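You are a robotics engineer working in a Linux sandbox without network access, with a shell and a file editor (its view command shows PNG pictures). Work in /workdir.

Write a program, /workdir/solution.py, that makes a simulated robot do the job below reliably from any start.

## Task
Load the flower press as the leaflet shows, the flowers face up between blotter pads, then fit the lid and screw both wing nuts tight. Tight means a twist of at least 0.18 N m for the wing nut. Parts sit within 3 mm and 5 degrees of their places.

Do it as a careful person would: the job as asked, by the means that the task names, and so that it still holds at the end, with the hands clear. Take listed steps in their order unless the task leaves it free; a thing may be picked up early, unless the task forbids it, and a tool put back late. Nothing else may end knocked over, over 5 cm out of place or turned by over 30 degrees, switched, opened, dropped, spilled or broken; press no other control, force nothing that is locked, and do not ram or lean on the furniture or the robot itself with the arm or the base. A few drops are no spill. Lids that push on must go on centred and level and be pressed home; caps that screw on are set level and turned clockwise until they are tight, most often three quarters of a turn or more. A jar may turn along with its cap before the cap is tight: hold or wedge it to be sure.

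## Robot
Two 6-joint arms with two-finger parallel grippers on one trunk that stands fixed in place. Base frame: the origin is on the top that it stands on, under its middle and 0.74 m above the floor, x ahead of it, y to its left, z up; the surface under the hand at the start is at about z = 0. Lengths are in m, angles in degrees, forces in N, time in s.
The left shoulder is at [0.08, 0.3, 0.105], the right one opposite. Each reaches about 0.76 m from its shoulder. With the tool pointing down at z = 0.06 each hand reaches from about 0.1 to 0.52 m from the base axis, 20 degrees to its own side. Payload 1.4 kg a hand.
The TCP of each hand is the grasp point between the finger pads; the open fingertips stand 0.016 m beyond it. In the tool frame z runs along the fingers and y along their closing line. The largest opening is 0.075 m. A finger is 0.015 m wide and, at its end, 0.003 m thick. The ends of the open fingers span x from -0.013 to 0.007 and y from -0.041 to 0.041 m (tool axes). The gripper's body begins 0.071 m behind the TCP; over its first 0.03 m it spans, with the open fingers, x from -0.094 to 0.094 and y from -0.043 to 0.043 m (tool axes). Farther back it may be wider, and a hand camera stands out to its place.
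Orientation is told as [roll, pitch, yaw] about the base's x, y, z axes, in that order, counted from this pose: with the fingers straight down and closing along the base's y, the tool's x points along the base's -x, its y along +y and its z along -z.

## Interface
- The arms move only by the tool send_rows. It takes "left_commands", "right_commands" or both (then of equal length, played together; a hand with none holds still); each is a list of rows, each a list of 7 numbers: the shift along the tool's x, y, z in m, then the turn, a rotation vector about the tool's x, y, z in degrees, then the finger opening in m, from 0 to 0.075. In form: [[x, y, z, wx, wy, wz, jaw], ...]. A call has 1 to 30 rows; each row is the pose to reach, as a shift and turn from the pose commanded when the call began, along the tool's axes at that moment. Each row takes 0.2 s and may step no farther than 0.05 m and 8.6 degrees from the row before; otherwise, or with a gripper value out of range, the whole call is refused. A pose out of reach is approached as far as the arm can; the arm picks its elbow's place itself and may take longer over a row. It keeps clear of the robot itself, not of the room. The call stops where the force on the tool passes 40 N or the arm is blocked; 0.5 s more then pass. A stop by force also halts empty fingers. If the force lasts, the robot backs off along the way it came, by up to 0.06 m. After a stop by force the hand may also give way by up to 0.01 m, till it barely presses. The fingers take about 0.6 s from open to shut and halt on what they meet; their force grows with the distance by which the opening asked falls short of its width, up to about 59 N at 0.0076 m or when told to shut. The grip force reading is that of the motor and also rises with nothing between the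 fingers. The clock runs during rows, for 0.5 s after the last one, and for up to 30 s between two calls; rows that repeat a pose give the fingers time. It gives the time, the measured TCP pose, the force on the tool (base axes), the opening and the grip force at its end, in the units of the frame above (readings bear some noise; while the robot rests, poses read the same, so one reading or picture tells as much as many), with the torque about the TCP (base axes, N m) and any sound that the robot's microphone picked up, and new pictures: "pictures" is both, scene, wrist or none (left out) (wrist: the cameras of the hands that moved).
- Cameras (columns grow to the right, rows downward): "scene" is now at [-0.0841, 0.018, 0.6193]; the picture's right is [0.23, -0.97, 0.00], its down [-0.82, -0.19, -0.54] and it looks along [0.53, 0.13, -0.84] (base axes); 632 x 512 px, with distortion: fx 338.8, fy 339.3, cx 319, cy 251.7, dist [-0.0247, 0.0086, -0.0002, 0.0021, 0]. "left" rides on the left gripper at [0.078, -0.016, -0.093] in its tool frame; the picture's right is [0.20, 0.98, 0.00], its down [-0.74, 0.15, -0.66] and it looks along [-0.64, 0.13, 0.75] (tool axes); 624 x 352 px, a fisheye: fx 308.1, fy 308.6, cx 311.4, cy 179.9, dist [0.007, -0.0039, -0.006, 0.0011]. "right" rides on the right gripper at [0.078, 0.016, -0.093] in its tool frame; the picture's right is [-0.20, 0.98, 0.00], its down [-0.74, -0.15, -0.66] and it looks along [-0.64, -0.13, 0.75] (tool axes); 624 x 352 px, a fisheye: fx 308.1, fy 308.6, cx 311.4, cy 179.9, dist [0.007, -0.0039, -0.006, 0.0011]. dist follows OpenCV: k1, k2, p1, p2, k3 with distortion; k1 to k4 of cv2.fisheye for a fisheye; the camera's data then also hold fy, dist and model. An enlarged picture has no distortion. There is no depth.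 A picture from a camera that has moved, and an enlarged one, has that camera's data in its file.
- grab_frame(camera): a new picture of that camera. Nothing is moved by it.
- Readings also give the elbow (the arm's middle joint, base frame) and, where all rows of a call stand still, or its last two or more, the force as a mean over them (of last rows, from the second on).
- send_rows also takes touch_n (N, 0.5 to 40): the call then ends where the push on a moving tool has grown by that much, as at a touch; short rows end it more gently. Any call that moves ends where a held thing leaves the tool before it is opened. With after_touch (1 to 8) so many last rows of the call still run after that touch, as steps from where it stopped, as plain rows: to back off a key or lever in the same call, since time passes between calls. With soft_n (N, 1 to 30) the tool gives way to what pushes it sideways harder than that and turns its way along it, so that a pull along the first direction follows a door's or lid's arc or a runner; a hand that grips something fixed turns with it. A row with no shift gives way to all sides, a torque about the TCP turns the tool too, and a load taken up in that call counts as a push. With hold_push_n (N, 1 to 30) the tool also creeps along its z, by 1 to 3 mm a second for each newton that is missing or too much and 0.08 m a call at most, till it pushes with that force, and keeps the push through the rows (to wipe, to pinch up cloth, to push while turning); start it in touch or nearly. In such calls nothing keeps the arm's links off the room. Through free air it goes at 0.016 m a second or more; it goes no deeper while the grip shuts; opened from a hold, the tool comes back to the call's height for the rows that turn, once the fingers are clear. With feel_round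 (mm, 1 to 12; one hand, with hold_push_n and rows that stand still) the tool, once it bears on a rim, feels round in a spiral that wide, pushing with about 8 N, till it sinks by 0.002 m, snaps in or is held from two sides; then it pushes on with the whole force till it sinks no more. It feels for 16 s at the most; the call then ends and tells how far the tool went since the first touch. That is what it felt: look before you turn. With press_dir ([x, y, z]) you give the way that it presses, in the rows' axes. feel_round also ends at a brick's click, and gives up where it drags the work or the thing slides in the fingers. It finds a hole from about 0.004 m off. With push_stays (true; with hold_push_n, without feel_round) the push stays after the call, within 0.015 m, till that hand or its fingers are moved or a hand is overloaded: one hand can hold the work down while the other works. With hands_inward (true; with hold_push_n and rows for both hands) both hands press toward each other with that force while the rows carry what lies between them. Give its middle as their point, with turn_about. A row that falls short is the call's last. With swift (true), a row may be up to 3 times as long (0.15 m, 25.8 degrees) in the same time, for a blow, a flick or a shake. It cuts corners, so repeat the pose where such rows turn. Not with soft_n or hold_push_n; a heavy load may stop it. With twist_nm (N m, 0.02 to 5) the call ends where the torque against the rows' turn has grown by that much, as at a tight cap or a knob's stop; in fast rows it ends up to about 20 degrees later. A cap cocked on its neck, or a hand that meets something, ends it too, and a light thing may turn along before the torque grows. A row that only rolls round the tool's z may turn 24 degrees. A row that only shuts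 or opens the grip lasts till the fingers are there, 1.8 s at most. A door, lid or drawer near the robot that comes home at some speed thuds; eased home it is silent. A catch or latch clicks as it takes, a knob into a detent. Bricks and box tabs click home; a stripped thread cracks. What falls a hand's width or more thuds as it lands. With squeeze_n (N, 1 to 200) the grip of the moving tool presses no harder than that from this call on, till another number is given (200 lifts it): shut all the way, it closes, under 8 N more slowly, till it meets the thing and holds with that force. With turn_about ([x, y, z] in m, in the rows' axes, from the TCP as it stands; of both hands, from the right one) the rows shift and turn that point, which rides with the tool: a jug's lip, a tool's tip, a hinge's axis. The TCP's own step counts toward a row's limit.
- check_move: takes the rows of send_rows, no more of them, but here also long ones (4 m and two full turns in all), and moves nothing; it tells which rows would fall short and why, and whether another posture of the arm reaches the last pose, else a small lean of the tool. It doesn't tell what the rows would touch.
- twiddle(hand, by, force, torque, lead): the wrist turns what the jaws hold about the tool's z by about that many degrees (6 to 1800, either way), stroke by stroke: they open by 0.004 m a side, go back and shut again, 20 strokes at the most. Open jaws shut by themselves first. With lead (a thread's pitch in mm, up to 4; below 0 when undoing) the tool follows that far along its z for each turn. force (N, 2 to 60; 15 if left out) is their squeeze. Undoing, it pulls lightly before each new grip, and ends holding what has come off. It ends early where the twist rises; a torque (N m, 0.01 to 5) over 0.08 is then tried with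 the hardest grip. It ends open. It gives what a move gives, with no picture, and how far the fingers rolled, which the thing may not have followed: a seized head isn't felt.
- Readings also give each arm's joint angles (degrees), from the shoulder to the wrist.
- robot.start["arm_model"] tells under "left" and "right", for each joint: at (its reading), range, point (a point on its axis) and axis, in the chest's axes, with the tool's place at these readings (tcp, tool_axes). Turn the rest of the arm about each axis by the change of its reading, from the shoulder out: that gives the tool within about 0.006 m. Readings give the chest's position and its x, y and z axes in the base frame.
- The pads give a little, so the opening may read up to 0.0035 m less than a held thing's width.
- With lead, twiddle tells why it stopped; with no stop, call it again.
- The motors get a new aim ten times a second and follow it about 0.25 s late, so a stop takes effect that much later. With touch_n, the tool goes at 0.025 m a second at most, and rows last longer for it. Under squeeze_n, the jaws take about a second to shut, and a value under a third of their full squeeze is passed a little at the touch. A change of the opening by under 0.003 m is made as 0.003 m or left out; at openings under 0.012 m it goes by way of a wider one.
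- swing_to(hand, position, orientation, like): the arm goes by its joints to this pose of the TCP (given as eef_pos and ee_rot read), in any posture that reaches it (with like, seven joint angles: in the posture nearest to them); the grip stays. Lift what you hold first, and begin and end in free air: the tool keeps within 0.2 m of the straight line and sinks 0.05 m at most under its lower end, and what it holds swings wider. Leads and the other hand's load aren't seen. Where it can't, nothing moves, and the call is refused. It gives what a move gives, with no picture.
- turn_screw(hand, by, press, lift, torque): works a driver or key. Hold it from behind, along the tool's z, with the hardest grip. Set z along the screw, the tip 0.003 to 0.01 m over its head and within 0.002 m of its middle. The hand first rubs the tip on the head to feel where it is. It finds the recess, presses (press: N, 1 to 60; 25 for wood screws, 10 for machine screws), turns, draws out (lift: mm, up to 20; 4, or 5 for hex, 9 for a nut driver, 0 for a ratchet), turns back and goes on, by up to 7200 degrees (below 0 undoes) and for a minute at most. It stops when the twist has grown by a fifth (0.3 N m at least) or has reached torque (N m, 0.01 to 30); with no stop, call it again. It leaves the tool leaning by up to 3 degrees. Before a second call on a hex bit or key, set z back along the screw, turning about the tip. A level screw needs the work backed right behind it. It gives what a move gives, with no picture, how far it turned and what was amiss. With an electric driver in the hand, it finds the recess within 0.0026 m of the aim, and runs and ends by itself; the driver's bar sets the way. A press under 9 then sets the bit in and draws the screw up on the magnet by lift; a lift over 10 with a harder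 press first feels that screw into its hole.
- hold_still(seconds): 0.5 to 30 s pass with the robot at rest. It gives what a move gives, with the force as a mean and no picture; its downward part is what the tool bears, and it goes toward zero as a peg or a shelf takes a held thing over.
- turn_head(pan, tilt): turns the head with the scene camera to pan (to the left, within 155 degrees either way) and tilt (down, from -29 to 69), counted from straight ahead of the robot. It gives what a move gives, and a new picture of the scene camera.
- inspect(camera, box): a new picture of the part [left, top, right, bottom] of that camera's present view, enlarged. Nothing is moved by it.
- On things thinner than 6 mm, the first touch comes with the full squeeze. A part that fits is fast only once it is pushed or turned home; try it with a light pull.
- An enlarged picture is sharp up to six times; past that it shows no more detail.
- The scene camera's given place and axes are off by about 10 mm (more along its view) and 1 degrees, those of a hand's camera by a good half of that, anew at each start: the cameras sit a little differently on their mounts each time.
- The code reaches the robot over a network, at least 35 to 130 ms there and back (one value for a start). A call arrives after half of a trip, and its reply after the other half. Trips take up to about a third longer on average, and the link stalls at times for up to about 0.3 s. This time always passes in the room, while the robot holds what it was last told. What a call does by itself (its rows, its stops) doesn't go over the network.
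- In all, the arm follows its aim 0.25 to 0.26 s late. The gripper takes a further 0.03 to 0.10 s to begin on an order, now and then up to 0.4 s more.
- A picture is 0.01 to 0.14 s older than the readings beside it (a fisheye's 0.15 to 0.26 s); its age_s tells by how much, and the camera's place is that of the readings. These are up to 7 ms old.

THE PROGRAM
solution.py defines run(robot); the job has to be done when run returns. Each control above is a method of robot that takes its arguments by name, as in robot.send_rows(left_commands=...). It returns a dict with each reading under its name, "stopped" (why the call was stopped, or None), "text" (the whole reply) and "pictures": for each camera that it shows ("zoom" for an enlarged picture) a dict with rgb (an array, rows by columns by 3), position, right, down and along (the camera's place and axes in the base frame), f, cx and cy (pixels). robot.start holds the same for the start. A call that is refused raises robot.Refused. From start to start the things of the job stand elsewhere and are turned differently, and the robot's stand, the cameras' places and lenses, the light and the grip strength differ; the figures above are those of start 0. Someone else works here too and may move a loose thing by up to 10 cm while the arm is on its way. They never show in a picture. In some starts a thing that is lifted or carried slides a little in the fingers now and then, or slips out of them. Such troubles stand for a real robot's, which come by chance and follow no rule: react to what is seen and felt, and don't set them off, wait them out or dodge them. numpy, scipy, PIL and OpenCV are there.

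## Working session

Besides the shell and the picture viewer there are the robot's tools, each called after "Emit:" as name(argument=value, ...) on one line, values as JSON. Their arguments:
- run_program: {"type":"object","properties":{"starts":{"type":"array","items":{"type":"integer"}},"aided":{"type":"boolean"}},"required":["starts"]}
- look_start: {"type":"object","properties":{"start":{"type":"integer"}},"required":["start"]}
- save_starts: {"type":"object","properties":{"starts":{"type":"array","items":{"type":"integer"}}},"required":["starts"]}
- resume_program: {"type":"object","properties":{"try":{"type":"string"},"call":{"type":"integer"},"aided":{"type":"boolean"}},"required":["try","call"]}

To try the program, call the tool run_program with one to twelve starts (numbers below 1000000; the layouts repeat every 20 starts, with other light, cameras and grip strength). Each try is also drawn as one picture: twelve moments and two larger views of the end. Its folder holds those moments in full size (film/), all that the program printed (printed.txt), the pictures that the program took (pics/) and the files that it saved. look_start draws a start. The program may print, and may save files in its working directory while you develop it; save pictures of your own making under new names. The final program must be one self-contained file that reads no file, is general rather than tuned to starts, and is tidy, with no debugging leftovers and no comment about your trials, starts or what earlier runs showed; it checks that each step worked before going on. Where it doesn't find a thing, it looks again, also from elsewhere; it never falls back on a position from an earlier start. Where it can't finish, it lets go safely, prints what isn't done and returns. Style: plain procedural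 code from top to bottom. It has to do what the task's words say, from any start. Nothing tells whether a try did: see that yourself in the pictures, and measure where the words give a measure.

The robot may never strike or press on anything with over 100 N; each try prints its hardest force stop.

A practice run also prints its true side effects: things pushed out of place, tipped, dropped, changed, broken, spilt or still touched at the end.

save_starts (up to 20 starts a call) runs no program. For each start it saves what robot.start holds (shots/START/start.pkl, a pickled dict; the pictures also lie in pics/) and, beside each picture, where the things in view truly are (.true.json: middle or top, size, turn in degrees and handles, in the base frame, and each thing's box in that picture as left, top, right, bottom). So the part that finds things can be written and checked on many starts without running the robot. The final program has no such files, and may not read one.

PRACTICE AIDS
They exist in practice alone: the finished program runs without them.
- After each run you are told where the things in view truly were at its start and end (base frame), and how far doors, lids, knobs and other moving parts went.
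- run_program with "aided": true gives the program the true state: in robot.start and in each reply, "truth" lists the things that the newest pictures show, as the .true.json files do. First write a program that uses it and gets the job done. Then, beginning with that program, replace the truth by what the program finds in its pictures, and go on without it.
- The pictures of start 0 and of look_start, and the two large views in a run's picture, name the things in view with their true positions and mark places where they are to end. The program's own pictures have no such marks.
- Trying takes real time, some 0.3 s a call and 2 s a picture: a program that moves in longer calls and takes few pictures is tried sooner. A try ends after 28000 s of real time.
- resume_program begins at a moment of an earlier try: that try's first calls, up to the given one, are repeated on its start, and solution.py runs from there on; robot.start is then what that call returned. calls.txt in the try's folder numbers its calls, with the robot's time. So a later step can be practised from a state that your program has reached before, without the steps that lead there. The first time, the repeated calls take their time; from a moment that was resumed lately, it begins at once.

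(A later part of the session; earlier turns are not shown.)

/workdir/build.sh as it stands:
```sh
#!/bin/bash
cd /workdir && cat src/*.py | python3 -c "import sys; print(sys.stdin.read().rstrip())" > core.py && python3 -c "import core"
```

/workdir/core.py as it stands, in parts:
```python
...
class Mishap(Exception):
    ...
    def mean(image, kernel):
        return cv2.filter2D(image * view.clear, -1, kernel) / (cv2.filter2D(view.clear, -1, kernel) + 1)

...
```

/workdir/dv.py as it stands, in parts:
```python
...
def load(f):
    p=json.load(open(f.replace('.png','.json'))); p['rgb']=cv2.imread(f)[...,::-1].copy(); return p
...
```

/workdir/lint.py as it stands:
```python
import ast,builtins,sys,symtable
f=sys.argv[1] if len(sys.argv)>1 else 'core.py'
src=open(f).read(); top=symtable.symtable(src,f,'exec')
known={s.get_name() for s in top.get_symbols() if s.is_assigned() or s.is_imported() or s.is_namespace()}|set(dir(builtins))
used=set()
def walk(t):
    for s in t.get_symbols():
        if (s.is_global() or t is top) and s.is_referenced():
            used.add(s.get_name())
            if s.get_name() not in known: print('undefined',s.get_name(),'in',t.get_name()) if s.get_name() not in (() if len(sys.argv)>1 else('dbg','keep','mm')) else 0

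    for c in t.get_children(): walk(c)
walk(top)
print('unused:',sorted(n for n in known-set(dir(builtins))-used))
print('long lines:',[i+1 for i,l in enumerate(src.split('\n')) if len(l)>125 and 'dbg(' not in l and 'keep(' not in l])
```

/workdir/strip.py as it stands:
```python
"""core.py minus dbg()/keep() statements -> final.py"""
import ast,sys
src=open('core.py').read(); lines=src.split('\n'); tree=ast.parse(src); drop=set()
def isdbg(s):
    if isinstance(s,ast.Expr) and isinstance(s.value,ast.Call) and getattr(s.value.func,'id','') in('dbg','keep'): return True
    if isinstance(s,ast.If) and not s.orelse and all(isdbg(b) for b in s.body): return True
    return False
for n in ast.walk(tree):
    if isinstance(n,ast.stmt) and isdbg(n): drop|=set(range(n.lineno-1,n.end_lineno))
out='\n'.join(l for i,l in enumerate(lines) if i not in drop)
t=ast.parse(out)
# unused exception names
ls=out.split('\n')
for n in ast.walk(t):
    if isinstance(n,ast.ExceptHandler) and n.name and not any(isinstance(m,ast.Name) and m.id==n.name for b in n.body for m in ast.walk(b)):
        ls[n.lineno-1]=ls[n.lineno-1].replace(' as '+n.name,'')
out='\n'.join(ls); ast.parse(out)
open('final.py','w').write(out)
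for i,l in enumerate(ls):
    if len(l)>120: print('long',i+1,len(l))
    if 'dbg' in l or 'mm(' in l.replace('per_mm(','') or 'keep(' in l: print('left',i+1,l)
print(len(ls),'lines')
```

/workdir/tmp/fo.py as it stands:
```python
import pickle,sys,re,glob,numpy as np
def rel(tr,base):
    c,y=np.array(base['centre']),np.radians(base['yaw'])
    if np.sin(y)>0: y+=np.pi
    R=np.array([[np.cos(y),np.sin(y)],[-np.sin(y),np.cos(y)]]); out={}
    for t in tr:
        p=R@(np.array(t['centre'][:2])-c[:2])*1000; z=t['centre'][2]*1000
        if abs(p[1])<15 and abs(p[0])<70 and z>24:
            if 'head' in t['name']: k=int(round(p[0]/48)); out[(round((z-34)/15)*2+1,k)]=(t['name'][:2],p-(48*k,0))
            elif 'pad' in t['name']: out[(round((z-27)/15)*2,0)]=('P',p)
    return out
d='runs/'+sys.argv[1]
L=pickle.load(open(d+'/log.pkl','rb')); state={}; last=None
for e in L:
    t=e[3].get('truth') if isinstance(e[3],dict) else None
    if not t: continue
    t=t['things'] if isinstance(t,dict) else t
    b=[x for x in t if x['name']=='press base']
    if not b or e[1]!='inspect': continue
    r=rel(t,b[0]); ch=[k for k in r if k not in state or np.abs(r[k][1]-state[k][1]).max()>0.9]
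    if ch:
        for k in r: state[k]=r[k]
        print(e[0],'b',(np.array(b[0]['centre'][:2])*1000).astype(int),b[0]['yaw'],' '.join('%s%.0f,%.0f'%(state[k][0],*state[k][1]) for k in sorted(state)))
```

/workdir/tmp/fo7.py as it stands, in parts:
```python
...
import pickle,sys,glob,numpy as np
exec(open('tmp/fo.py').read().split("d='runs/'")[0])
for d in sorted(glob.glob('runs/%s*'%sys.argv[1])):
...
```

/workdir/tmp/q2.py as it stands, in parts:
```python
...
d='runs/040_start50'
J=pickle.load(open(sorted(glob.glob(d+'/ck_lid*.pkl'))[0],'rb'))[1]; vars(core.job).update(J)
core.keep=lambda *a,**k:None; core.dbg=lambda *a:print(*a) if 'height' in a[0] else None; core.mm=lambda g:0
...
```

```bash
cd /workdir; ./build.sh; python3 strip.py; python3 lint.py; wc final.py; awk '/^# -+ /{print NR": "$0}' final.py; sed -n '/^# -* slabs/,/^# -* wing nuts/p' final.py | head -330
```

```text
2388 lines
unused: ['run']
long lines: []
  2387  14828 111260 final.py
61: # ---------------------------------------------------------------- geometry
141: # ---------------------------------------------------------------- arms
519: # ---------------------------------------------------------------- pictures
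657: # ---------------------------------------------------------------- fitting known shapes to pictures
815: # ---------------------------------------------------------------- flowers and nuts in pictures
1006: # ---------------------------------------------------------------- first survey and calibration
1222: # ---------------------------------------------------------------- what lies on the bench
1490: # ---------------------------------------------------------------- the press, its pads and its lid
1772: # ---------------------------------------------------------------- flowers
1976: # ---------------------------------------------------------------- wing nuts
2324: # ---------------------------------------------------------------- the job
```

```bash
cd /workdir; sed -n '1490,1976p' final.py
```

```text
# ---------------------------------------------------------------- the press, its pads and its lid

NEAR = (0.004, 0.004, 0.001, 0.3 * DEG, 0.3 * DEG, 2 * DEG)
ON_TOP = (0.003, 0.003, 0.003, 2 * DEG, 2 * DEG, 2 * DEG)
HELD = (0.006, 0.006, 0.004, 6 * DEG, 6 * DEG, 4 * DEG)
GRIP_DEPTH, SQUEEZE, PUSH_JAW = {"pad": 0.0075, "lid": 0.0095}, {"pad": 25, "lid": 50}, 0.016


def set_press(T):
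    """Notes the base's pose, with its x the way the left hand faces when it works there."""
    way = azimuth(job.left, T[:2, 3]) - 20 * DEG
    job.press = level(*T[:2, 3], RESTING_TOP["base"], way + wrap(heading(T) - way, np.pi))
    job.bolts = np.vstack([np.linspace(apply(job.press, (side * BOLT_X, 0, 0)), bolt_tip(side), 13)
                           for side in (-1, 1)])


def stack_top():
    return RESTING_TOP["base"] + job.stack


def find_press():
    """Looks for a press that has been moved, by the slab on its top."""
    for look in lookouts():
        loose = [T for poses in job.slabs.values() for T in poses]
        for fit in find_slabs(look, job.top_kind, 2, loose, stack_top(), 0.45):
            if abs(fit.T[2, 3] - stack_top()) < 0.012:
                set_press(fit.T)
                park(job.right)
                return
    raise Trouble("the press was not found")


def look_at_press():
    """Finds the base anew with the left hand's camera, and gives the view. Later looks allow for a hidden part."""
    arm = job.left
    park(job.right)
    for attempt in attempts(3, "the press could not be made out"):
        goal = hand_over(apply(job.press, (-0.073, -0.02, 0)), job.travel_z - TIP, heading(job.press) + 11 * DEG)
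        travel(arm, leaned(arm, goal, 30 * DEG) if reach(arm, goal) is None else goal, exact=True, jaw=OPEN)
        view = hand_view(arm, apply(job.press, box_corners(0.115, 0.05, -0.015, 0.075)))
        rim = Bag(**vars(view))
        if job.stack:
            hide(rim, apply(job.press, box_corners(0.1, 0.028, 0, job.stack + FLOWER_H)), 4)
        for side in job.nuts_on:
            hide(rim, apply(job.press, box_corners(0.017, 0.017, job.stack, job.stack + 0.028) + (side * BOLT_X, 0, 0)))
        for spread, searches in ((NEAR, SEARCH), (3 * np.array(NEAR), WIDE_SEARCH)):
            fit = fit_slab(rim, "base", job.press, spread, searches, bolts_from=job.stack)
            if fit.share > (0.7, 0.5, 0.4)[attempt] and fit.count > (30, 25, 20)[attempt]:
                set_press(fit.T)
                return view
        find_press()


def next_slab(kind, astray):
    """The pose of the loose pad or lid that is to go on next; one that has gone astray comes first."""
    known = job.slabs[kind]
    if astray or not known:
        for look in lookouts():
            found = find_slabs(look, kind, 1, [job.press, *known])
            if found:
                survey(look)
                park(job.right)
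                return found[0].T
        park(job.right)
    if not known:
        raise Trouble("the %s was not found" % kind)
    known.sort(key=lambda T: -T[0, 3])
    return known.pop(0)


def over_press(kind, hold, underside):
    """The tool's pose that holds the slab level and true to the bolts, with its underside at a height."""
    T = level(*job.press[:2, 3], underside + SLAB[kind][2], heading(job.press))
    return T @ level(0, 0, 0, 0 if hold[0, 0] < 0 else np.pi) @ inverse(hold)


def lowest_tip(kind, T):
    """How low the fingertips may go beside a resting slab."""
    return 0.0015 + (BOARD_TOP if T[2, 3] - SLAB[kind][2] > 0.004 else 0.0)


def slab_grips(kind, T):
    """Poses of the left hand across a resting slab, square to it or, if it lies askew, nearer to upright."""
    roll = np.arcsin(T[2, 1]) * (tilt(T) > 2 * DEG)
    for shift in np.arange(-0.04, 0.041, 0.01):
        place = apply(T, (shift, 0, 0))
        face = pose(T[:3, :3], place) if tilt(T) > 2 * DEG else level(*place, heading(T))
        for skew in np.linspace(0, roll, 1 + int(abs(roll) / (4 * DEG))):
            bed, depth = face @ pose(spin([-skew, 0, 0])), GRIP_DEPTH[kind] + SLAB[kind][1] * abs(skew)
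            for turn, lean in product((0, np.pi), np.array([0, 7, 14, 21]) * DEG):
                grip = bed @ hand_over(np.zeros(2), -depth, turn, lean)
                tips = apply(grip, [(0, side * OPEN / 2, TIP) for side in (-1, 1)])
                short = max(0, lowest_tip(kind, T) - tips[:, 2].min())
                grip[:3, 3] += short * bed[:3, 2]
                yield Bag(T=grip, cost=20 * abs(shift) + 3 * lean + 8 * abs(skew) + 150 * short
                          + 0.1 * abs(wrap(heading(T) + turn - heading(job.press))))


def slab_grip(kind, T):
    """The pose in which the left hand best takes a resting slab."""
    arm, points, options = job.left, obstacles(), list(slab_grips(kind, T))
    for grip in options:
        hover, down = (over_press(kind, inverse(grip.T) @ T, z) for z in (BOLT_TOP + 0.018, stack_top()))
        grip.cost += (crowding(arm, grip.T, OPEN, points) + crowding(arm, down, OPEN, job.bolts)
                      + 10 * (reach(arm, hover) is None))
    grip = first_in_reach(arm, options, 4 * DEG)
    if grip is None:
        raise Mishap("the %s lies out of reach" % kind)
    return grip.T


def holds_slab(kind):
    return job.left.jaw == 0 and abs(job.left.width - 2 * SLAB[kind][1] + 0.001) < 0.004


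def is_cramped(T, jaw=OPEN):
    return hand_gap(T, jaw, press_points()) < 0.002


def at_slab_end(kind, T, jaw, depths, asides=(0,)):
    """The best way for the left hand, low and facing outward, through these depths into an end of a slab."""
    (length, width, thick), points, options = SLAB[kind], obstacles(), []
    for end, yaw in ((1, heading(T)), (-1, heading(T) + np.pi)):
        corners = apply(T, [(end * length, y, 0) for y in (-width, width)])
        tip_z = max(corners[:, 2].min() - GRIP_DEPTH[kind], lowest_tip(kind, T))
        for aside in asides:
            places = apply(T, [(end * (length - depth), aside, -thick / 2) for depth in depths])
            for lean in np.array([0, -8, -16]) * DEG:
                way = [hand_over(place, tip_z, yaw, lean) for place in places]
                cost = 20 * abs(aside) - lean + sum(crowding(job.left, each, jaw, points) for each in way)
                options.append(Bag(T=way[0], way=way, cost=cost))
    best = first_in_reach(job.left, options, 4 * DEG)
    if best is None:
        raise Mishap("the %s lies out of reach" % kind)
    return best.way


def make_room(kind, T, grip):
    """Draws a slab away from the press by one end till the grip has room; if no end is free, pushes one out."""
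    arm, jaw, (x, y, _) = job.left, 2 * SLAB[kind][1] + 0.009, apply(inverse(job.press), T[:3, 3])
    away = unit(job.press[:3, :3] @ (x - np.clip(x, -BOLT_X, BOLT_X), y, 0))
    far = next((far for far in np.arange(0.01, 0.04, 0.005)
                if hand_gap(grip, OPEN, press_points() - far * away) > 0.008), 0.04)
    end, = at_slab_end(kind, T, jaw, [0.004])
    if is_cramped(end, jaw):
        before, after = at_slab_end(kind, T, PUSH_JAW, [-0.014, 0.012], [-0.012, 0, 0.012])
        travel(arm, above(arm, before, 0.02), exact=True, jaw=PUSH_JAW)
        approach(arm, before, 0.0015)
        move(arm, [raised(after, 0.0015), raised(before, 0.004)], 0.004)
        lift(arm)
    else:
        travel(arm, above(arm, end, 0.03), exact=True, jaw=jaw)
        approach(arm, end, 0.0012, 0.03)
        set_jaw(arm, 0.0, squeeze_n=SQUEEZE["pad"])
        move(arm, [nudged(tool(arm), np.r_[far * away + 0.002 * UP, 0, 0, 0])], 0.004)


def take_slab(kind, T):
    """Picks up a pad or the lid; gives its pose in the hand and the pose in which it was taken."""
    arm, grip = job.left, slab_grip(kind, T)
    for looks in range(3):
        if is_cramped(grip):
            make_room(kind, T, grip)
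            raise Mishap("the %s lay too near the press" % kind)
        if looks and np.linalg.norm(gap(grip, tool(arm))[3:]) < 20 * DEG:
            break
        travel(arm, above(arm, grip, 0.035), exact=True, jaw=OPEN)
        view = hand_view(arm, apply(T, box_corners(0.11, 0.04, -0.005, 0.005)))
        fit = search_slab(view, kind, T, LOOSE)
        if fit.share < 0.65:
            raise Mishap("the %s is no longer where it was" % kind)
        T, grip = fit.T, slab_grip(kind, fit.T)
    approach(arm, grip, 0.0012, 0.016, span=0.04)
    set_jaw(arm, 0.0, squeeze_n=SQUEEZE[kind])
    if not holds_slab(kind):
        raise Mishap("the %s was not gripped" % kind)
    return inverse(tool(arm)) @ T, tool(arm)


def slab_in_hand(kind, hold):
    """Looks how the held slab sits in the hand now."""
    arm, tip = job.left, pose(p=(0, 0, TIP - 0.004))
    if not holds_slab(kind):
        raise Mishap("the %s slipped out" % kind)
    view, fits = hand_view(arm, apply(tool(arm) @ hold, box_corners(0.115, 0.035, -0.015, 0.015))), []
    for shift, pitch in ((0, 0), (0, 9), (0, -9), (0.012, 0), (-0.012, 0), (0, 18), (0, -18)):
        slid = nudged(tip, np.array([shift, 0, 0, 0, pitch * DEG, 0])) @ inverse(tip)
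        fits.append(fit_slab(view, kind, tool(arm) @ slid @ hold, HELD, WIDE_SEARCH))
        if fits[-1].share > 0.8:
            break
    fit = max(fits, key=lambda fit: fit.share)
    if fit.share < 0.6:
        raise Mishap("the %s has slid in the hand" % kind)
    return inverse(tool(arm)) @ fit.T


def swing_over(goal, **options):
    """Carries a held slab to a pose above the bolts; a wide turn is made well clear of the leaflet."""
    arm = job.left
    here, via = tool(arm), np.r_[arm.points[0][:2] + (0.25, 0.02), TRAVEL_Z + 0.004]
    way = way_up(arm, here, via[2])
    if abs(wrap(facing(here) - facing(goal))) > 45 * DEG:
        way += in_reach(arm, [pose(here[:3, :3], via), pose(goal[:3, :3], via)])
    move(arm, way + way_up(arm, goal, TRAVEL_Z)[::-1] + [goal], 0.025, **options)


def fit_over_bolts(kind, hold):
    """Carries the held slab to the press, threads it on both bolts and sets it down."""
    arm = job.left
    swing_over(above(arm, over_press(kind, hold, BOLT_TOP + 0.003), 0.011), exact=True)
    for attempt in range(6):
        hold = slab_in_hand(kind, hold)
        aside = np.r_[ring(0.0012 * (attempt > 1), 0, 4)[attempt % 4], 0, 0, 0]
        approach(arm, nudged(over_press(kind, hold, BOLT_TOP + 0.003), aside), 0.0005, 0.009, hold[:3, 3], BOLT_X)
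        move(arm, [raised(tool(arm), -0.012)], 0.003)
        hold = slab_in_hand(kind, hold)
        if apply(tool(arm) @ hold, [(x, 0, -SLAB[kind][2]) for x in (-BOLT_X, BOLT_X)])[:, 2].max() < BOLT_TOP - 0.004:
            break
        again = above(arm, over_press(kind, hold, BOLT_TOP + 0.003), 0.011)
        move(arm, [raised(tool(arm), 0.015), again], 0.005, exact=True)
    else:
        raise Mishap("the %s would not go over the bolts" % kind)
    bed = job.top + (0.002 if job.stack == 0 else 0.0008 + FLOWER_H * bool(job.layer))
    move(arm, [raised(tool(arm), over_press(kind, hold, bed)[2, 3] - tool(arm)[2, 3])], 0.005)
    set_jaw(arm, 0.07)
    move(arm, [raised(tool(arm), 0.015)], 0.005)


def put_back(kind, grip):
    """Takes a slab that is still in the hand back to where it was picked up."""
    try:
        if holds_slab(kind):
            swing_over(raised(grip, 0.02))
            move(job.left, [raised(grip, 0.003)], 0.005)
    except Mishap:
        pass


def fit_top(view, kind):
    """Fits the slab on top of the stack. The lid's edges do not show against the base, nor behind a nut."""
    top, view = raised(job.press, job.stack), Bag(**vars(view))
    if kind == "lid":
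        face = covered(view, [box_corners(0.1, 0.024, -0.001, 0)], top)
        view.clear = view.clear * (face | ~covered(view, [box_corners(0.108, 0.043, -0.015, 0)], job.press))
        for x in (-BOLT_X, BOLT_X):
            hide(view, apply(top, np.vstack([ring(0.017, 0.02, 12), ring(0.012, 0, 12)]) + (x, 0, 0)))
    return fit_slab(view, kind, top, ON_TOP, holes=False)


def slab_is_on(kind):
    """Looks whether a new slab lies true on the stack, and notes it if so."""
    below = job.stack
    job.stack += SLAB[kind][2] + FLOWER_H * bool(job.layer)
    fit = fit_top(look_at_press(), kind)
    off = gap(fit.T, raised(job.press, job.stack))
    if fit.share < 0.7 or np.abs(off[:2]).max() > 0.004 or abs(off[2]) > 0.004 or tilt(fit.T) > 3 * DEG:
        job.stack = below
        return False
    job.top, job.top_kind, job.layer = fit.T[2, 3], kind, []
    return True


def add_slab(kind):
    """Puts a pad or the lid on the stack."""
    colour = job.layer and job.layer[0].kind
    for attempt in attempts(8, "the %s could not be fitted" % kind):
        grip = None
        try:
            if attempt and colour:
                add_flowers(colour)
            elif attempt or job.stack == 0:
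                look_at_press()
            hold, grip = take_slab(kind, next_slab(kind, attempt > 0))
            fit_over_bolts(kind, hold)
        except Mishap:
            if grip is not None:
                put_back(kind, grip)
            back_off(job.left)
        if grip is not None and slab_is_on(kind):
            return


# ---------------------------------------------------------------- flowers

LYING = (0.006, 0.006, 0.005, 20 * DEG, 20 * DEG, 1e-3)
LEVEL = (0.004, 0.004, 0.0002, 0.5 * DEG, 0.5 * DEG, 1e-3)
LAID = (0.004, 0.004, 0.0003, 10 * DEG, 10 * DEG, 1e-3)
PINCHED = (0.004, 0.004, 0.001, 8 * DEG, 8 * DEG, 1e-3)
FLOWER_MIDDLE, LOFT = np.array([0, 0, FLOWER_H / 2]), 0.0007
LEANS = np.arange(0, 31, 5) * DEG
SETTLING = np.array([0.0009, 0, 0])
SCOOP_LEAN, FLIP_LEAN, SCOOP_AHEAD = 40 * DEG, -65 * DEG, (-0.0012, 0, 0.001)


def is_scooping(T):
    return tilt(T) > (LEANS[-1] + SCOOP_LEAN) / 2


def hide_bolts(view, above_z):
    for x in (-BOLT_X, BOLT_X):
        hide(view, apply(job.press, box_corners(0.0035, 0.0035, above_z - RESTING_TOP["base"],
                                                BOLT_TOP - RESTING_TOP["base"]) + (x, 0, 0)))


def flower_view(arm, T):
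    view = hand_view(arm, box_corners(0.04, 0.04, -0.008, 0.015) + T[:3, 3])
    hide_bolts(view, T[2, 3] + FLOWER_H)
    return view


def see_flower(arm, colour, T, spread):
    """Fits a loose flower near this pose in a close picture from a hand."""
    view = flower_view(arm, T)
    near = spots(view, colour, T[:3, 3], (0.022, 0.022), T[2, 3] + 0.005, 0.017, 0.3)
    fit = fit_flower(view, colour, pose(T[:3, :3], np.r_[near[0].p[:2], T[2, 3]]), spread) if near else None
    if fit is None or fit.cover < 0.8 or fit.snug < (0.4 if fit.anchored else 0.6):
        raise Mishap("the flower is no longer where it was")
    z = min((0, BOARD_TOP, RESTING_TOP["lid"], RESTING_TOP["pad"], job.top), key=lambda z: abs(z - fit.T[2, 3]))
    if tilt(fit.T) < 8 * DEG and abs(z - fit.T[2, 3]) < 0.0035 and not is_scooping(tool(arm)):
        fit.T = fit_flower(view, colour, pose(p=np.r_[fit.T[:2, 3], z]), LEVEL).T
    return fit


def flower_in_hand(arm, colour, hold):
    """Looks how the held flower, which the fingers squash a little, sits in the hand now; None if it is gone."""
    T, across = tool(arm) @ hold, hold[1, :3]
    view = flower_view(arm, T)
    fit = fit_flower(view, colour, T, PINCHED, np.eye(3) - np.outer(across, across) * (1 - arm.width / FLOWER_R / 2))
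    if fit.cover < 0.6:
        return None
    return inverse(tool(arm)) @ fit.T if fit.cover > 0.75 and fit.snug > (0.3 if fit.anchored else 0.6) else hold


def flower_grip(arm, flower, T, face_down=False):
    """The way in which a hand takes a flower: a tilted one across its slope, one face down with a far lean."""
    tilted, middle, now = tilt(T) > 8 * DEG, apply(T, FLOWER_MIDDLE), facing(tool(arm))
    close, failures = apart(tool(arm)[:3, 3], middle) < 0.04, failures_at(middle, arm.name)
    tip_z = max(0.002, middle[2] - 0.0033 - 0.0015 * (failures % 3)) if tilted else T[2, 3] + 0.002

    def dislike(yaw):
        slope = abs(T[:3, 2] @ (-np.sin(yaw), np.cos(yaw), 0)) * tilted
        return (12 * slope + 0.5 * close * abs(wrap(yaw - now)) + 0.6 * failures
                + 0.2 * min(failures, 1) * np.cos(2 * yaw + 2 * failures))

    if face_down and not tilted:
        scoop = easiest_grip(arm, middle, tip_z - 0.0007, FLOWER_JAW, [SCOOP_LEAN], flower, dislike)
        if scoop is not None and scoop.cost < 5:
            scoop.T = scoop.T @ pose(p=SCOOP_AHEAD)
            return scoop
    return easiest_grip(arm, middle, tip_z, FLOWER_JAW, LEANS, flower, dislike)


def look_at_flower(arm, flower):
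    """Takes the hand over a flower; gives the flower's fit and the pose in which to take it."""
    fit = Bag(T=pose(p=flower.p - FLOWER_MIDDLE), face_down=False)
    for looks in range(4):
        grip = flower_grip(arm, flower, fit.T, fit.face_down)
        if grip is None:
            raise Mishap("the flower lies out of reach")
        if looks == 3 or looks and np.linalg.norm(gap(grip.T, tool(arm))[3:]) < 12 * DEG:
            return fit, grip.T
        travel(arm, above(arm, grip.T, 0.03), None if apart(tool(arm)[:3, 3], flower.p) > 0.04 else 0,
               exact=True, jaw=FLOWER_JAW)
        fit = see_flower(arm, flower.kind, fit.T, LAID if flower.p[2] > job.top else LYING)
        flower.p = apply(fit.T, FLOWER_MIDDLE)


def pinch_flower(arm, T):
    """Shuts the fingers lightly on a flower, a little more on one that would not come; gives its pose in the hand."""
    opening = FLOWER_PINCH - 0.001 * int(np.clip(failures_at(T[:3, 3]) - 1, 0, 3))
    for _ in range(2):
        set_jaw(arm, opening, squeeze_n=200)
    hold = inverse(tool(arm)) @ T
    hold[1, 3] -= apply(hold, FLOWER_MIDDLE)[1]
    return hold


def flower_goal(hold, place, R):
    """The tool's pose, with these axes, from which the held flower drops the last bit and settles on a place."""
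    rim = apply(hold, np.vstack([ring(0.017, 0), ring(0.017, FLOWER_H)]))
    lowest = (np.vstack([rim, box_corners(0.005, 0.02, 0, TIP)]) @ R.T)[:, 2].min()
    return pose(R, np.r_[(place - R @ (apply(hold, FLOWER_MIDDLE) + SETTLING))[:2], place[2] + 0.0012 - lowest])


def set_flower_down(arm, colour, hold, place, R, tolerance):
    """Carries the held flower to a place, with the hand's axes R, and lets it go there."""
    carry(arm, above(arm, flower_goal(hold, place, R), 0.018))
    seen = flower_in_hand(arm, colour, hold)
    if seen is None or apart(seen[:3, 3], hold[:3, 3]) > 0.009:
        raise Mishap("the flower has slipped")
    approach(arm, flower_goal(seen, place, R), tolerance)
    set_jaw(arm, FLOWER_JAW - 0.004)
    move(arm, [raised(tool(arm), 0.02)], 0.008)


def pass_flower(arm, colour, hold):
    """Lays the held flower flat on the board where the left hand can take it straight."""
    place, goal = place_to_unload(arm)
    set_flower_down(arm, colour, hold, place, goal[:3, :3], 0.002)
    job.things.append(Bag(kind=colour, p=place + FLOWER_MIDDLE, score=1.0))


def fetch_flower(flower, place):
    """Brings a flower to its place on the pad, or first to where the left hand can take it straight.

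    Tells whether the pad is to be looked at again.
    """
    grips = [flower_grip(arm, flower, pose(p=flower.p - FLOWER_MIDDLE)) for arm in job.arms]
    grips = grips[:1] if flower.p[2] > job.top and grips[0] else grips
    arm = min(filter(None, grips), default=Bag(arm=job.left),
              key=lambda grip: grip.cost + 0.3 * (grip.arm is job.right)).arm
    try:
        park(job.right if arm is job.left else job.left)
        fit, grip = look_at_flower(arm, flower)
        approach(arm, grip, 0.0009 if is_scooping(grip) else 0.0014, 0.014)
        hold = pinch_flower(arm, fit.T)
        if is_scooping(grip):
            job.failures.append((flower.p, arm.name))
            tip_over(arm, FLIP_LEAN, FLOWER_R)
            forget(flower)
            park(arm)
            return flower.p[2] > job.top
        forget(flower)
        if arm is job.left and tilt(hold) < 6 * DEG and tilt(grip) < 3 * DEG and not fit.face_down:
            set_flower_down(arm, flower.kind, hold, place, hand_axes(heading(job.press)), 0.0007)
            return True
        pass_flower(arm, flower.kind, hold)
        return flower.p[2] > job.top
    except Mishap:
        job.failures.append((flower.p, arm.name))
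        forget(flower)
        if is_shut(arm):
            lift(arm)
            if flower_in_hand(arm, flower.kind, hold) is None:
                set_jaw(arm, FLOWER_JAW)
        put_aside(arm)
        return True


def look_at_layer(colour, tolerance):
    """Looks at the top pad; gives the places that are still empty and the flowers that lie amiss."""
    view, top = look_at_press(), raised(job.press, job.stack)
    near = [spot.p for spot in spots(view, colour, top[:3, 3], (0.12, 0.12), top[2, 3] + 0.005, 0.017, 0.45)
            if np.all(np.abs(apply(inverse(top), spot.p)[:2]) < SLAB["pad"][:2])]
    bare = Bag(**vars(view))
    for p in near:
        hide(bare, flower_cloud() * 1.1 + p - FLOWER_MIDDLE)
    pad = fit_top(bare, "pad")
    if pad.share > 0.6:
        top = nudged(top, gap(pad.T, top) * (0.5, 0.5, 1, 0, 0, 0.5))
    places = [apply(top, (k * SPOT_PITCH, 0, 0)) for k in (-1, 1, 0)]
    job.top, job.layer, strays = top[2, 3], [], []
    hide_bolts(view, job.top + FLOWER_H)
    for p in near:
        fit = fit_flower(view, colour, pose(p=np.r_[p[:2], job.top + LOFT]), LAID)
        flower = Bag(kind=colour, p=apply(fit.T, FLOWER_MIDDLE), score=1.0)
        off = min(apart(flower.p, place) for place in places)
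        if off < tolerance and tilt(fit.T) < 18 * DEG and not fit.face_down:
            job.layer.append(flower)
        elif off < 0.015 or fit.cover > 0.75 and not failures_at(flower.p) > 2:
            strays.append(flower)
    job.wanted[colour] = 3 - len(job.layer)
    return [place for place in places if all(apart(flower.p, place) > 0.01 for flower in job.layer)], strays


def add_flowers(colour):
    """Lays three flowers of a colour on the top pad, and sets right any that lie amiss."""
    changed, tolerance = True, 0.0014
    for _ in attempts(24, "the %s flowers could not all be laid" % colour):
        try:
            if changed:
                empty, strays = look_at_layer(colour, tolerance)
            if not empty:
                return
            if strays:
                job.things += strays
                fetch_flower(strays[0], min(empty, key=lambda place: apart(place, strays[0].p)))
                forget(*strays)
                tolerance = min(tolerance + 0.00015, 0.002)
            else:
                changed = fetch_flower(find_thing(colour), empty[0])
        except Mishap:
            for arm in job.arms:
                back_off(arm)


# ---------------------------------------------------------------- wing nuts
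```

```bash
cd /workdir; sed -n '1222,1490p' final.py
```

```text
# ---------------------------------------------------------------- what lies on the bench

def lookouts():
    """Ways to look at the bench, each more thorough than the last; they take points and give a view."""
    yield scene_view
    for arm in job.arms:
        park(arm)
    yield scene_view
    for arm, places in ((job.left, ((0.4, 0.1), (0.18, 0.05), (0.45, 0.35), (0.25, 0.45))),
                        (job.right, ((0.42, -0.1), (0.25, -0.1), (0.35, -0.3)))):
        for place in places:
            goal = leaned(arm, view_pose(arm, np.r_[place, 0], azimuth(arm, place), 10 * DEG, height=0.15), 30 * DEG)
            if goal is not None:
                travel(arm, goal, exact=True, jaw=OPEN)
                yield lambda points: hand_view(arm, points)
        park(arm)


def survey(look):
    """Brings the lists of loose flowers and nuts up to date wherever the bench can be seen."""
    centre, half = np.array([0.33, 0.06, 0.0]), (0.28, 0.42)
    view = look(box_corners(*half, 0, 0.02) + centre)
    hide(view, apply(job.press, box_corners(0.1, 0.028, 0, job.stack + FLOWER_H * bool(job.layer))))
    for side in job.nuts_on:
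        hide(view, apply(job.press, box_corners(0.02, 0.02, job.stack, job.stack + 0.03) + (side * BOLT_X, 0, 0)))
    seen = []
    for kind, count in job.wanted.items():
        found = (spots(view, "brass", centre, half, 0.015, 0.009, 0.25) if kind == "nut"
                 else spots(view, kind, centre, half, 0.013, 0.017, 0.35))
        found = [spot for spot in found if spot.p[0] < job.back[0] + 0.04 and failures_at(spot.p) < 12 * spot.score
                 and all(apart(spot.p, thing.p) > 0.026 for thing in seen if kind == "nut")]
        seen += [Bag(kind=kind, **vars(spot)) for spot in found[:count]]
    hidden = [thing for thing in job.things if all(apart(thing.p, other.p) > 0.03 for other in seen)
              and sample(view.clear, project(view, ring(0.025, 0, 8) + thing.p)[:, None]).min() < 0.5]
    job.things = seen + hidden


def forget(*things):
    job.things = [thing for thing in job.things if all(thing is not other for other in things)]


def failures_at(place, arm=None):
    return sum(apart(place, other) < 0.02 and arm in (None, name) for other, name in job.failures)


def find_thing(kind):
    """The loose flower of this colour, or the nut, that is easiest to take."""
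    def doubt(thing):
        return failures_at(thing.p) + 10 * max(0, (0.35 if kind == "nut" else 0.62) - thing.score)

    best = None
    for patience, look in enumerate(lookouts()):
        survey(look)
        best = min((thing for thing in job.things if thing.kind == kind), default=None,
                   key=lambda thing: apart(thing.p, job.left.points[0]) + 0.2 * doubt(thing))
        if best is not None and doubt(best) <= 3 * patience:
            return best
    if best is None:
        raise Trouble("no %s was found" % (kind if kind == "nut" else kind + " flower"))
    return best


def map_board():
    """Notes the places that lie well within the spread of the kit, and so on its board."""
    places = [thing.p[:2] for thing in job.things if thing.score > 0.6] + [mark.T[:2, 3] for mark in job.marks]
    places += [T[:2, 3] for T in job.slabs["pad"]]
    hull = cv2.convexHull(np.array(places, np.float32))
    grid = ground_grid(np.mean(places, 0), 0.3, 0.3, BOARD_TOP, 0.005).reshape(-1, 3)
    job.board = grid[[cv2.pointPolygonTest(hull, (float(x), float(y)), True) > 0.022 for x, y, _ in grid]]


def slab_points(kind, z):
    length, width, _ = SLAB[kind]
    return np.array([(x, y, z) for x in np.linspace(-length, length, 19) for y in np.linspace(-width, width, 7)])


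def bolt_tip(side):
    return apply(job.press, (side * BOLT_X, 0, BOLT_TOP - RESTING_TOP["base"]))


def bolt_distance(place):
    return min(apart(place, bolt_tip(side)) for side in (-1, 1))


def press_points():
    return np.vstack([job.bolts, apply(job.press, np.vstack([slab_points("base", 0), slab_points("pad", job.stack)]))])


def obstacles(ignore=None):
    """Points all over what stands on the bench."""
    points = [press_points()]
    points += [apply(T, slab_points(kind, 0)) for kind, poses in job.slabs.items() for T in poses]
    points += [apply(job.press, ring(0.017, BOLT_TOP - 0.005, 16) + (side * BOLT_X, 0, 0)) for side in job.nuts_on]
    for thing in job.things + job.layer:
        if thing is not ignore:
            radius, z = (0.016, 0.008) if thing.kind == "nut" else (FLOWER_R, 0.004)
            points += [ring(radius, z, 16) + thing.p, ring(radius / 2, z, 6) + thing.p]
    return np.vstack(points)


def hand_gap(T, jaw, points):
    """How near a hand comes to these points; what lies between the open fingers counts as clear."""
    x, y, z = apply(inverse(T), points[points[:, 2] > apply(T, HAND_CORNERS)[:, 2].min() - 0.002]).T
    up, aside = TIP - z, np.abs(y)
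    body = np.max([np.abs(x) - 0.1, aside - 0.045, z + 0.071], 0)
    roots = np.max([np.abs(x + 0.05) - 0.045, aside - jaw / 2 - 0.03, z + 0.055], 0)
    beams = np.max([np.abs(x + 0.045) - 0.05, np.abs(aside - jaw / 2 - 0.014) - 0.013, z + 0.04], 0)
    fingers = np.max([-up, x - 0.007, -0.8 * (x + 0.005 + 0.7 * up), 0.012 - aside,
                      aside - jaw / 2 - 0.003 - 0.27 * up], 0)
    return np.min([body, roots, beams, fingers], initial=1.0)


def leaflet_gap(arm, T, jaw):
    """How near a hand and its wrist come to the leaflet, which leans away behind the kit."""
    wrist = apply(T, WRIST)
    motor = wrist - 0.016 * UP + 0.11 * unit((wrist - arm.points[0]) * [1, 1, 0])
    corners = [(x, side * (jaw / 2 + 0.03), -0.055) for x in (-0.094, 0.0) for side in (-1, 1)] + [(0.1, 0, -0.075)]
    x, y, z = np.vstack([apply(T, corners), motor]).T
    return np.maximum(0.82 * (job.back[0] + 0.7 * z - x), job.back[1] - y).min()


def crowding(arm, T, jaw, points):
    """A cost that grows as a hand in this pose gets close to other things."""
    near, leaflet = hand_gap(T, jaw, points), leaflet_gap(arm, T, jaw)
    bolts = hand_gap(T, jaw, job.bolts) - 0.008 * (arm is job.right)
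    return sum(slope * max(0, room - gap_) for gap_, room, slope in
               ((near, 0.008, 100), (near, 0.002, 500), (bolts, 0.005, 500), (leaflet, 0.018, 150),
                (leaflet, 0.006, 500)))


def free_places():
    """Places on the board with what speaks against each; first those that are clear and near both hands."""
    room = cKDTree(obstacles()[:, :2]).query(job.board[:, :2])[0]
    far = np.max([np.linalg.norm(job.board[:, :2] - arm.points[0][:2], axis=1) for arm in job.arms], 0)
    press = np.maximum(np.abs(apply(inverse(job.press), job.board))[:, :2] - SLAB["base"][:2], 0)
    cost = (far + 30 * np.maximum(0, far - 0.44) + 80 * np.maximum(0, 0.04 - room)
            + 20 * np.maximum(0, 0.07 - np.linalg.norm(press, axis=1))
            + 0.2 * np.array([failures_at(place) for place in job.board]))
    for _ in range(10):
        place = job.board[cost.argmin()]
        yield place, cost.min()
        cost[np.linalg.norm(job.board - place, axis=1) < 0.02] += 100


def hand_over(place, tip_z, yaw, lean=0.0):
    """The tool's pose with the lowest corners of its fingertips at a height, round a place."""
    R = hand_axes(yaw, lean)
    grip = np.r_[place[:2], tip_z + 0.003 + 0.005 * np.sin(abs(lean))]
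    return pose(R, grip - R @ (0, 0, TIP - 0.003))


def first_in_reach(arm, options, margin=6 * DEG):
    """The cheapest of these grips that the arm can take and lift from; or None."""
    return next((grip for grip in sorted(options, key=lambda grip: grip.cost)
                 if all(reach(arm, raised(grip.T, dz), margin) is not None for dz in (0.035, 0))), None)


def easiest_grip(arm, place, tip_z, jaw, leans, ignore=None, dislike=lambda yaw: 0.0):
    """The best pose for a hand round a place, with its cost; or None."""
    points, way, options = obstacles(ignore), azimuth(arm, place), []
    for turn in np.arange(-120, 121, 5) * DEG:
        for lean in leans:
            T = hand_over(place, tip_z, way + turn, lean)
            cost = 0.1 * abs(turn) + 2 * lean + 0.8 * (lean > 0 or arm is job.right) + dislike(way + turn)
            options.append(Bag(T=T, arm=arm, cost=cost + crowding(arm, T, jaw, points)))
    return first_in_reach(arm, options)


def place_to_unload(arm, dislike=lambda yaw: 0.0):
    """A clear place for what a hand holds, from which the left hand can take it straight, and the pose there."""
    options = []
    for place, cost in free_places():
        if options and cost > min(option.cost for option in options):
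            break
        grip = easiest_grip(arm, place, BOARD_TOP + 0.003, FLOWER_JAW, [lean_of(tool(arm))], dislike=dislike)
        if grip is not None:
            again = easiest_grip(job.left, place, BOARD_TOP + 0.002, FLOWER_JAW, [0.0])
            options.append(Bag(place=place, T=grip.T, cost=cost + grip.cost + (again.cost if again else 10)))
    if not options:
        raise Mishap("there is no place to put it down")
    best = min(options, key=lambda option: option.cost)
    return best.place, best.T


def way_is_clear(arm, way):
    """Tells whether a hand keeps its distance on the way through these poses; near the ends less will do."""
    if len(in_reach(arm, way)) < len(way):
        return False
    points, widest = obstacles(), 0.008 if arm is job.left else 0.025
    for T in (chain(arm, q)[0] for q in path_through(arm, way, 0.008)):
        room = min(widest, 0.005 + 0.3 * min(apart(T[:3, 3], end[:3, 3]) for end in (way[0], way[-1])))
        if min(hand_gap(T, arm.width, points), leaflet_gap(arm, T, arm.width),
               bolt_distance(apply(T, (0, 0, TIP))) - FLOWER_R - BOLT_R) < room:
            return False
    return True


def carry(arm, goal):
    """Takes a small thing to a pose by the lowest way that leads clear of the press and its bolts."""
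    here = tool(arm)
    z = max(here[2, 3] + 0.02, goal[2, 3], 0.062)
    side = np.sign(apply(inverse(job.press), arm.points[0])[1])
    corner, gate, middle = apply(job.press, [(0.17, 0.09 * side, 0), (-0.005, 0.075 * side, 0), (-0.005, 0, 0)])
    for via in ([], [middle], [gate, middle], [corner, gate, middle], [middle, gate]) if arm is job.left else ([],):
        way = [raised(here, z - here[2, 3])] + [pose(goal[:3, :3], np.r_[p[:2], z]) for p in [*via, goal[:3, 3]]]
        if way_is_clear(arm, way):
            return move(arm, way + [goal], step=0.025, exact=True)
    travel(arm, goal, step=0.025, exact=True)


def lean_of(T):
    return np.arcsin(T[:3, 2] @ (np.cos(facing(T)), np.sin(facing(T)), 0))


def put_aside(arm, dislike=lambda yaw: 0.0):
    """Sets down on a clear place whatever small thing a hand still holds, and lifts the hand clear."""
    if is_shut(arm) and arm.width > 0.008:
        try:
            goal = place_to_unload(arm, dislike)[1]
            travel(arm, above(arm, goal, 0.018), step=0.025, exact=True)
            approach(arm, goal, 0.002)
        except Mishap:
            pass
    back_off(arm)


def tip_over(arm, lean, extent):
    """Swings the hand to a far lean, low over a clear part of the board, and lets its load fall over.

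    Extent is how far the load reaches below the fingertips.
    """
    points, options = obstacles(), []
    room, board = cKDTree(points[:, :2]), cKDTree(job.board[:, :2])
    height = max(0.005 - (HAND_CORNERS @ hand_axes(0, lean).T)[:, 2].min(), extent + 0.002 + TIP * np.cos(lean))
    for place in job.board[::7]:
        for yaw in np.arange(0, 360, 15) * DEG:
            T = pose(hand_axes(yaw, lean), place + height * UP)
            landing, body, wrist = apply(T, [(0, 0, 0), (0, 0, -0.11), WRIST])
            cost = 100 * max(0, 0.055 - room.query(landing[:2])[0]) + 10 * board.query(body[:2])[0]
            cost += failures_at(place)
            if cost < 4 and 0.16 < apart(wrist, arm.points[0]) < 0.45 and bolt_distance(wrist) > 0.11:
                options.append(Bag(T=T, cost=cost + crowding(arm, T, FLOWER_JAW, points)))
    for option in sorted(options, key=lambda option: option.cost):
        high = raised(option.T, job.travel_z - option.T[2, 3])
        upright = leaned(arm, pose(hand_axes(facing(high)), high[:3, 3]), 20 * DEG)
        if (option.cost < 5 and upright is not None
                and all(reach(arm, T, 5 * DEG) is not None for T in (option.T, high))):
            travel(arm, upright, step=0.025)
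            move(arm, [high, raised(option.T, 0.02)], 0.02)
            move(arm, [raised(tool(arm), option.T[2, 3] - tool(arm)[2, 3])], 0.005)
            set_jaw(arm, FLOWER_JAW)
            return move(arm, [high, upright], 0.02)
    raise Mishap("there is no room to turn it over")


def back_off(arm):
    """Opens the fingers a little and lifts the hand clear."""
    if is_shut(arm) or arm.jaw < arm.width - 0.001:
        set_jaw(arm, min(OPEN, max(NUT_JAW, arm.width + 0.016)))
    lift(arm)


def attempts(count, what):
    """Counts the attempts at a step, and gives the step up after the last."""
    yield from range(count)
    raise Trouble(what)


# ---------------------------------------------------------------- the press, its pads and its lid
```

```bash
cd /workdir; cat > tmp/lastpic.py <<'E'
import pickle,sys,glob,numpy as np
for d in sorted(glob.glob('runs/049_*')):
    L=pickle.load(open(d+'/log.pkl','rb'))
    out=[]
    for e in L[-6:]:
        t=e[3].get('truth') if isinstance(e[3],dict) else None
        t=t['things'] if isinstance(t,dict) else t
        out.append('%s:%s'%(e[1][:4],t and sum('head' in x['name'] for x in t)))
    print(d,out)
E
python3 tmp/lastpic.py; ls runs/049_start81/ runs/049_start81/pics | tail -8; ls runs/049_start81/film; tail -5 runs/049_start81/calls.txt | cut -c1-200
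```

```text
runs/049_start72 ['send:9', 'swin:9', 'send:9', 'send:9', 'insp:9', 'send:9']
runs/049_start73 ['send:9', 'swin:9', 'send:9', 'send:9', 'insp:9', 'send:9']
runs/049_start74 ['send:9', 'swin:9', 'send:9', 'send:9', 'insp:9', 'send:9']
runs/049_start75 ['send:9', 'swin:9', 'send:9', 'send:9', 'insp:9', 'send:9']
runs/049_start76 ['send:9', 'swin:9', 'send:9', 'send:9', 'insp:9', 'send:9']
runs/049_start77 ['send:9', 'swin:9', 'send:9', 'send:9', 'insp:9', 'send:9']
runs/049_start78 ['send:9', 'swin:9', 'send:9', 'send:9', 'insp:9', 'send:9']
runs/049_start79 ['send:9', 'swin:9', 'send:9', 'send:9', 'insp:9', 'send:9']
runs/049_start80 ['send:9', 'swin:9', 'send:9', 'send:9', 'insp:9', 'send:9']
runs/049_start81 ['send:9', 'swin:9', 'send:9', 'send:9', 'insp:9', 'send:9']
runs/049_start82 ['send:9', 'swin:9', 'send:9', 'send:9', 'insp:9', 'send:9']
runs/049_start83 ['send:9', 'swin:9', 'send:9', 'send:9', 'insp:9', 'send:9']
893_zoom.json
893_zoom.png
895_zoom.json
895_zoom.png
898_zoom.json
898_zoom.png
910_zoom.json
910_zoom.png
00_0s.png
01_65s.png
02_115s.png
03_193s.png
04_304s.png
05_477s.png
06_662s.png
07_920s.png
08_1141s.png
09_1422s.png
10_1670s.png
11_2049s.png
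843 2036.2 s swing_to
844 2037.8 s send_rows
845 2043.0 s send_rows
846 2043.0 s inspect
847 2049.2 s send_rows
```

```bash
cd /workdir; cat > tmp/bias.py <<'E'
import pickle,sys,glob,numpy as np
exec(open('tmp/fo.py').read().split("d='runs/'")[0])
A=[];B=[];C=[]
for d in sorted(glob.glob('runs/049_*')):
    L=pickle.load(open(d+'/log.pkl','rb'))
    n0=pickle.load(open(glob.glob(d+'/ck_lid*.pkl')[0],'rb'))[0]
    S=[]
    for e in L:
        t=e[3].get('truth') if isinstance(e[3],dict) else None
        if not t or e[0]<n0-1: continue
        t=t['things'] if isinstance(t,dict) else t
        b=[x for x in t if x['name']=='press base']
        if not b: continue
        r=rel(t,b[0])
        if len(r)==13: S.append((e[0],np.array([r[k][1] for k in sorted(r)]),sorted(r)))
    keys=S[0][2]; fl=np.array([k[0]%2==1 for k in keys])
    a=np.mean([s[1] for s in S[:60]],0); b=np.mean([s[1] for s in S[-25:]],0)
    A.append(a);B.append(b)
    pad=np.array([keys.index((k[0]-1,0)) if k[0]%2 else i for i,k in enumerate(keys)])
    print(d[-2:],'first',a[fl].mean(0).round(1),'max %.1f'%np.linalg.norm(a[fl],axis=1).max(),'last',b[fl].mean(0).round(1),'max %.1f'%np.linalg.norm(b[fl],axis=1).max(),'vs pad %.1f'%np.linalg.norm((b-b[pad])[fl],axis=1).max(),'pads first',a[~fl][:,0].round(1),'last',b[~fl][:,0].round(1))
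print(keys); np.set_printoptions(precision=1,suppress=True,linewidth=200)
print(np.median(A,0).T); print(np.median(B,0).T); print(np.std(A,0).T)
E
python3 tmp/bias.py
```

```text
72 first [0.5 0.1] max 1.1 last [0.7 0.8] max 2.0 vs pad 1.1 pads first [0. 0. 1. 0.] last [ 1.   0.3  0.8 -0.2]
73 first [0.  0.3] max 1.7 last [-0.3  0. ] max 2.0 vs pad 2.0 pads first [-0.4  0.9  1.   1. ] last [-1.  1.  1.  1.]
74 first [ 0.3 -0.4] max 1.0 last [ 0.8 -0.9] max 2.0 vs pad 1.6 pads first [ 0.7 -0.3 -0.3  0.7] last [0.5 0.1 0.2 0.6]
75 first [0.4 0.4] max 1.2 last [ 0.7 -0.9] max 2.0 vs pad 2.0 pads first [0.  0.4 0.  0. ] last [0.  1.  0.  0.1]
76 first [0.5 0.7] max 1.4 last [1.2 1.1] max 2.5 vs pad 1.6 pads first [-1.  1. -0. -0.] last [-0.   1.9  1.   0.9]
77 first [0.1 0.7] max 1.7 last [1.8 0.5] max 3.4 vs pad 2.1 pads first [-1.   0.  -1.  -0.2] last [0.5 1.4 1.4 1.4]
78 first [1.2 0.2] max 2.0 last [ 0.4 -0.6] max 1.8 vs pad 1.5 pads first [ 1.   1.3  1.  -0.7] last [ 0.   1.   1.  -0.9]
79 first [ 0.3 -0.6] max 1.3 last [ 0.2 -0.6] max 1.6 vs pad 1.8 pads first [-0.2  1.  -0.2  0.9] last [-0.4  1.5 -0.5  0.5]
80 first [ 0.5 -1.2] max 2.4 last [ 1.1 -0.6] max 2.3 vs pad 3.1 pads first [-1.1  0.4 -0.7 -0.1] last [-1.   0.9 -0.1  0.2]
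81 first [0.1 0.1] max 1.4 last [-0.9 -0.7] max 9.8 vs pad 9.7 pads first [-0.  -0.  -1.  -1.4] last [ 1.1  1.   0.1 -0.9]
82 first [0.  0.4] max 1.8 last [ 0.3 -0.1] max 1.2 vs pad 2.0 pads first [-1.1 -0.3  0.3 -0.7] last [-1.  -0.   1.   0.1]
83 first [0.5 0.1] max 1.8 last [-0.1 -0.2] max 1.9 vs pad 1.6 pads first [ 0.8 -1.   0.8 -0. ] last [-0.1 -0.8  0.1  0.2]
[(0, 0), (1, -1), (1, 0), (1, 1), (2, 0), (3, -1), (3, 0), (3, 1), (4, 0), (5, -1), (5, 0), (5, 1), (6, 0)]
[[-0.1  0.4  0.5  0.8  0.2  0.8  0.   0.3  0.   0.3  0.2  0.1 -0. ]
 [ 0.   0.1 -0.  -0.   0.5 -0.   0.3  0.5  0.1  0.2 -0.1  0.2  0.2]]
[[-0.   0.6  0.6  0.6  1.   1.   0.1  0.3  0.5  0.7  0.6  0.4  0.2]
 [ 0.   0.1 -0.3  0.   0.1 -0.1 -0.2 -0.3 -0.1 -0.8 -1.   0.1 -0.8]]
[[0.7 0.8 0.6 0.5 0.7 0.8 0.6 0.6 0.7 0.8 0.6 0.7 0.7]
 [0.6 0.7 0.8 0.9 0.7 0.6 0.7 0.7 0.8 0.9 0.7 0.6 0.7]]
```

```bash
cd /workdir; for r in 034 035 040 041; do python3 tmp/st.py $r -9 2>/dev/null | cut -c1-170; done | head -90
```

```text
runs/034_start10 top 86.0
runs/034_start11 top 87.3
runs/034_start13 top 86.5
  472 +1 z1.3 tip4.0 - T 38s -0.12 > -6.25 1,-1:(2 1|0)
  492 -1 z6.3 tip8.3 - T 59s -6.25 > None 1,-1:(5 3|-1) 2,+0:(2 -1|0) 2,-1:(6 -0|0)
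  500 -1 z5.8 tip9.2 - T 41s -6.25 > None 1,-1:(5 -0|0) 2,+0:(4 -1|0) 2,-1:(8 -1|-1)
  506 -1 z5.3 tip8.1 - T 38s -6.25 > None 1,-1:(3 1|-1) 1,+0:(2 0|0) 2,+0:(3 -1|1) 2,-1:(3 -2|0)
  516 -1 z4.8 tip8.3 - T 46s -6.25 > None 1,-1:(4 3|-16) 1,+0:(4 -1|6) 2,+0:(-0 -2|9) 2,-1:(2 -3|-6)
runs/034_start15 top 86.4
runs/034_start16 top 86.8
runs/034_start18 top 86.7
runs/034_start19 top 86.4
runs/034_start3 top 86.9
runs/034_start6 top 86.1
runs/034_start7 top 86.1
runs/035_start20 top 87.0
runs/035_start21 top 86.7
runs/035_start22 top 86.7
runs/035_start24 top 86.5
  828 +1 z0.4 tip3.2 B T 40s -0.56 > -1.01 2,-1:(0 -2|0)
runs/035_start25 top 86.4
runs/035_start27 top 87.0
runs/035_start28 top 86.4
runs/035_start29 top 86.2
runs/035_start32 top 86.1
runs/035_start33 top 86.3
runs/035_start34 top 87.2
runs/035_start37 top 86.4
runs/040_start40 top 86.7
runs/040_start41 top 86.8
  668 -1 z0.1 tip2.1 B T 78s -0.79 > 0.21 2,+1:(-5 -0|1)
runs/040_start42 top 86.2
runs/040_start43 top 86.3
runs/040_start45 top 86.8
runs/040_start46 top 86.4
  731 +1 z1.1 tip2.9 B T 73s -0.71 > -0.66 2,+0:(3 0|0) 2,+1:(3 0|0)
runs/040_start47 top 86.2
  774 +1 z0.1 tip2.5 B T 57s 0.74 > 0.15 2,+1:(-0 2|-1)
runs/040_start48 top 87.2
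runs/040_start49 top 87.0
runs/040_start50 top 86.1
  660 -1 z1.3 tip3.9 - T 38s -1.7 > -1.06 2,-1:(-1 -2|-1)
  673 +1 z1.7 tip3.8 - F 13s -1.06 > None 2,-1:(1 -5|0)
  681 +1 z1.6 tip2.6 B T 58s -1.06 > -1.52 0,+1:(-2 -1|0)
  694 -1 z0.8 tip3.1 B T 65s -1.52 > -1.08 0,+1:(-2 -1|0)
runs/040_start51 top 87.2
runs/041_start52 top 86.8
runs/041_start53 top 86.2
runs/041_start54 top 87.0
runs/041_start55 top 87.0
runs/041_start56 top 86.7
  658 +1 z-0.4 tip2.3 B T 67s None > None 1,+1:(-2 0|0)
runs/041_start57 top 87.0
runs/041_start59 top 86.4
runs/041_start61 top 86.4
runs/041_start64 top 87.0
runs/041_start66 top 86.6
runs/041_start70 top 86.6
```

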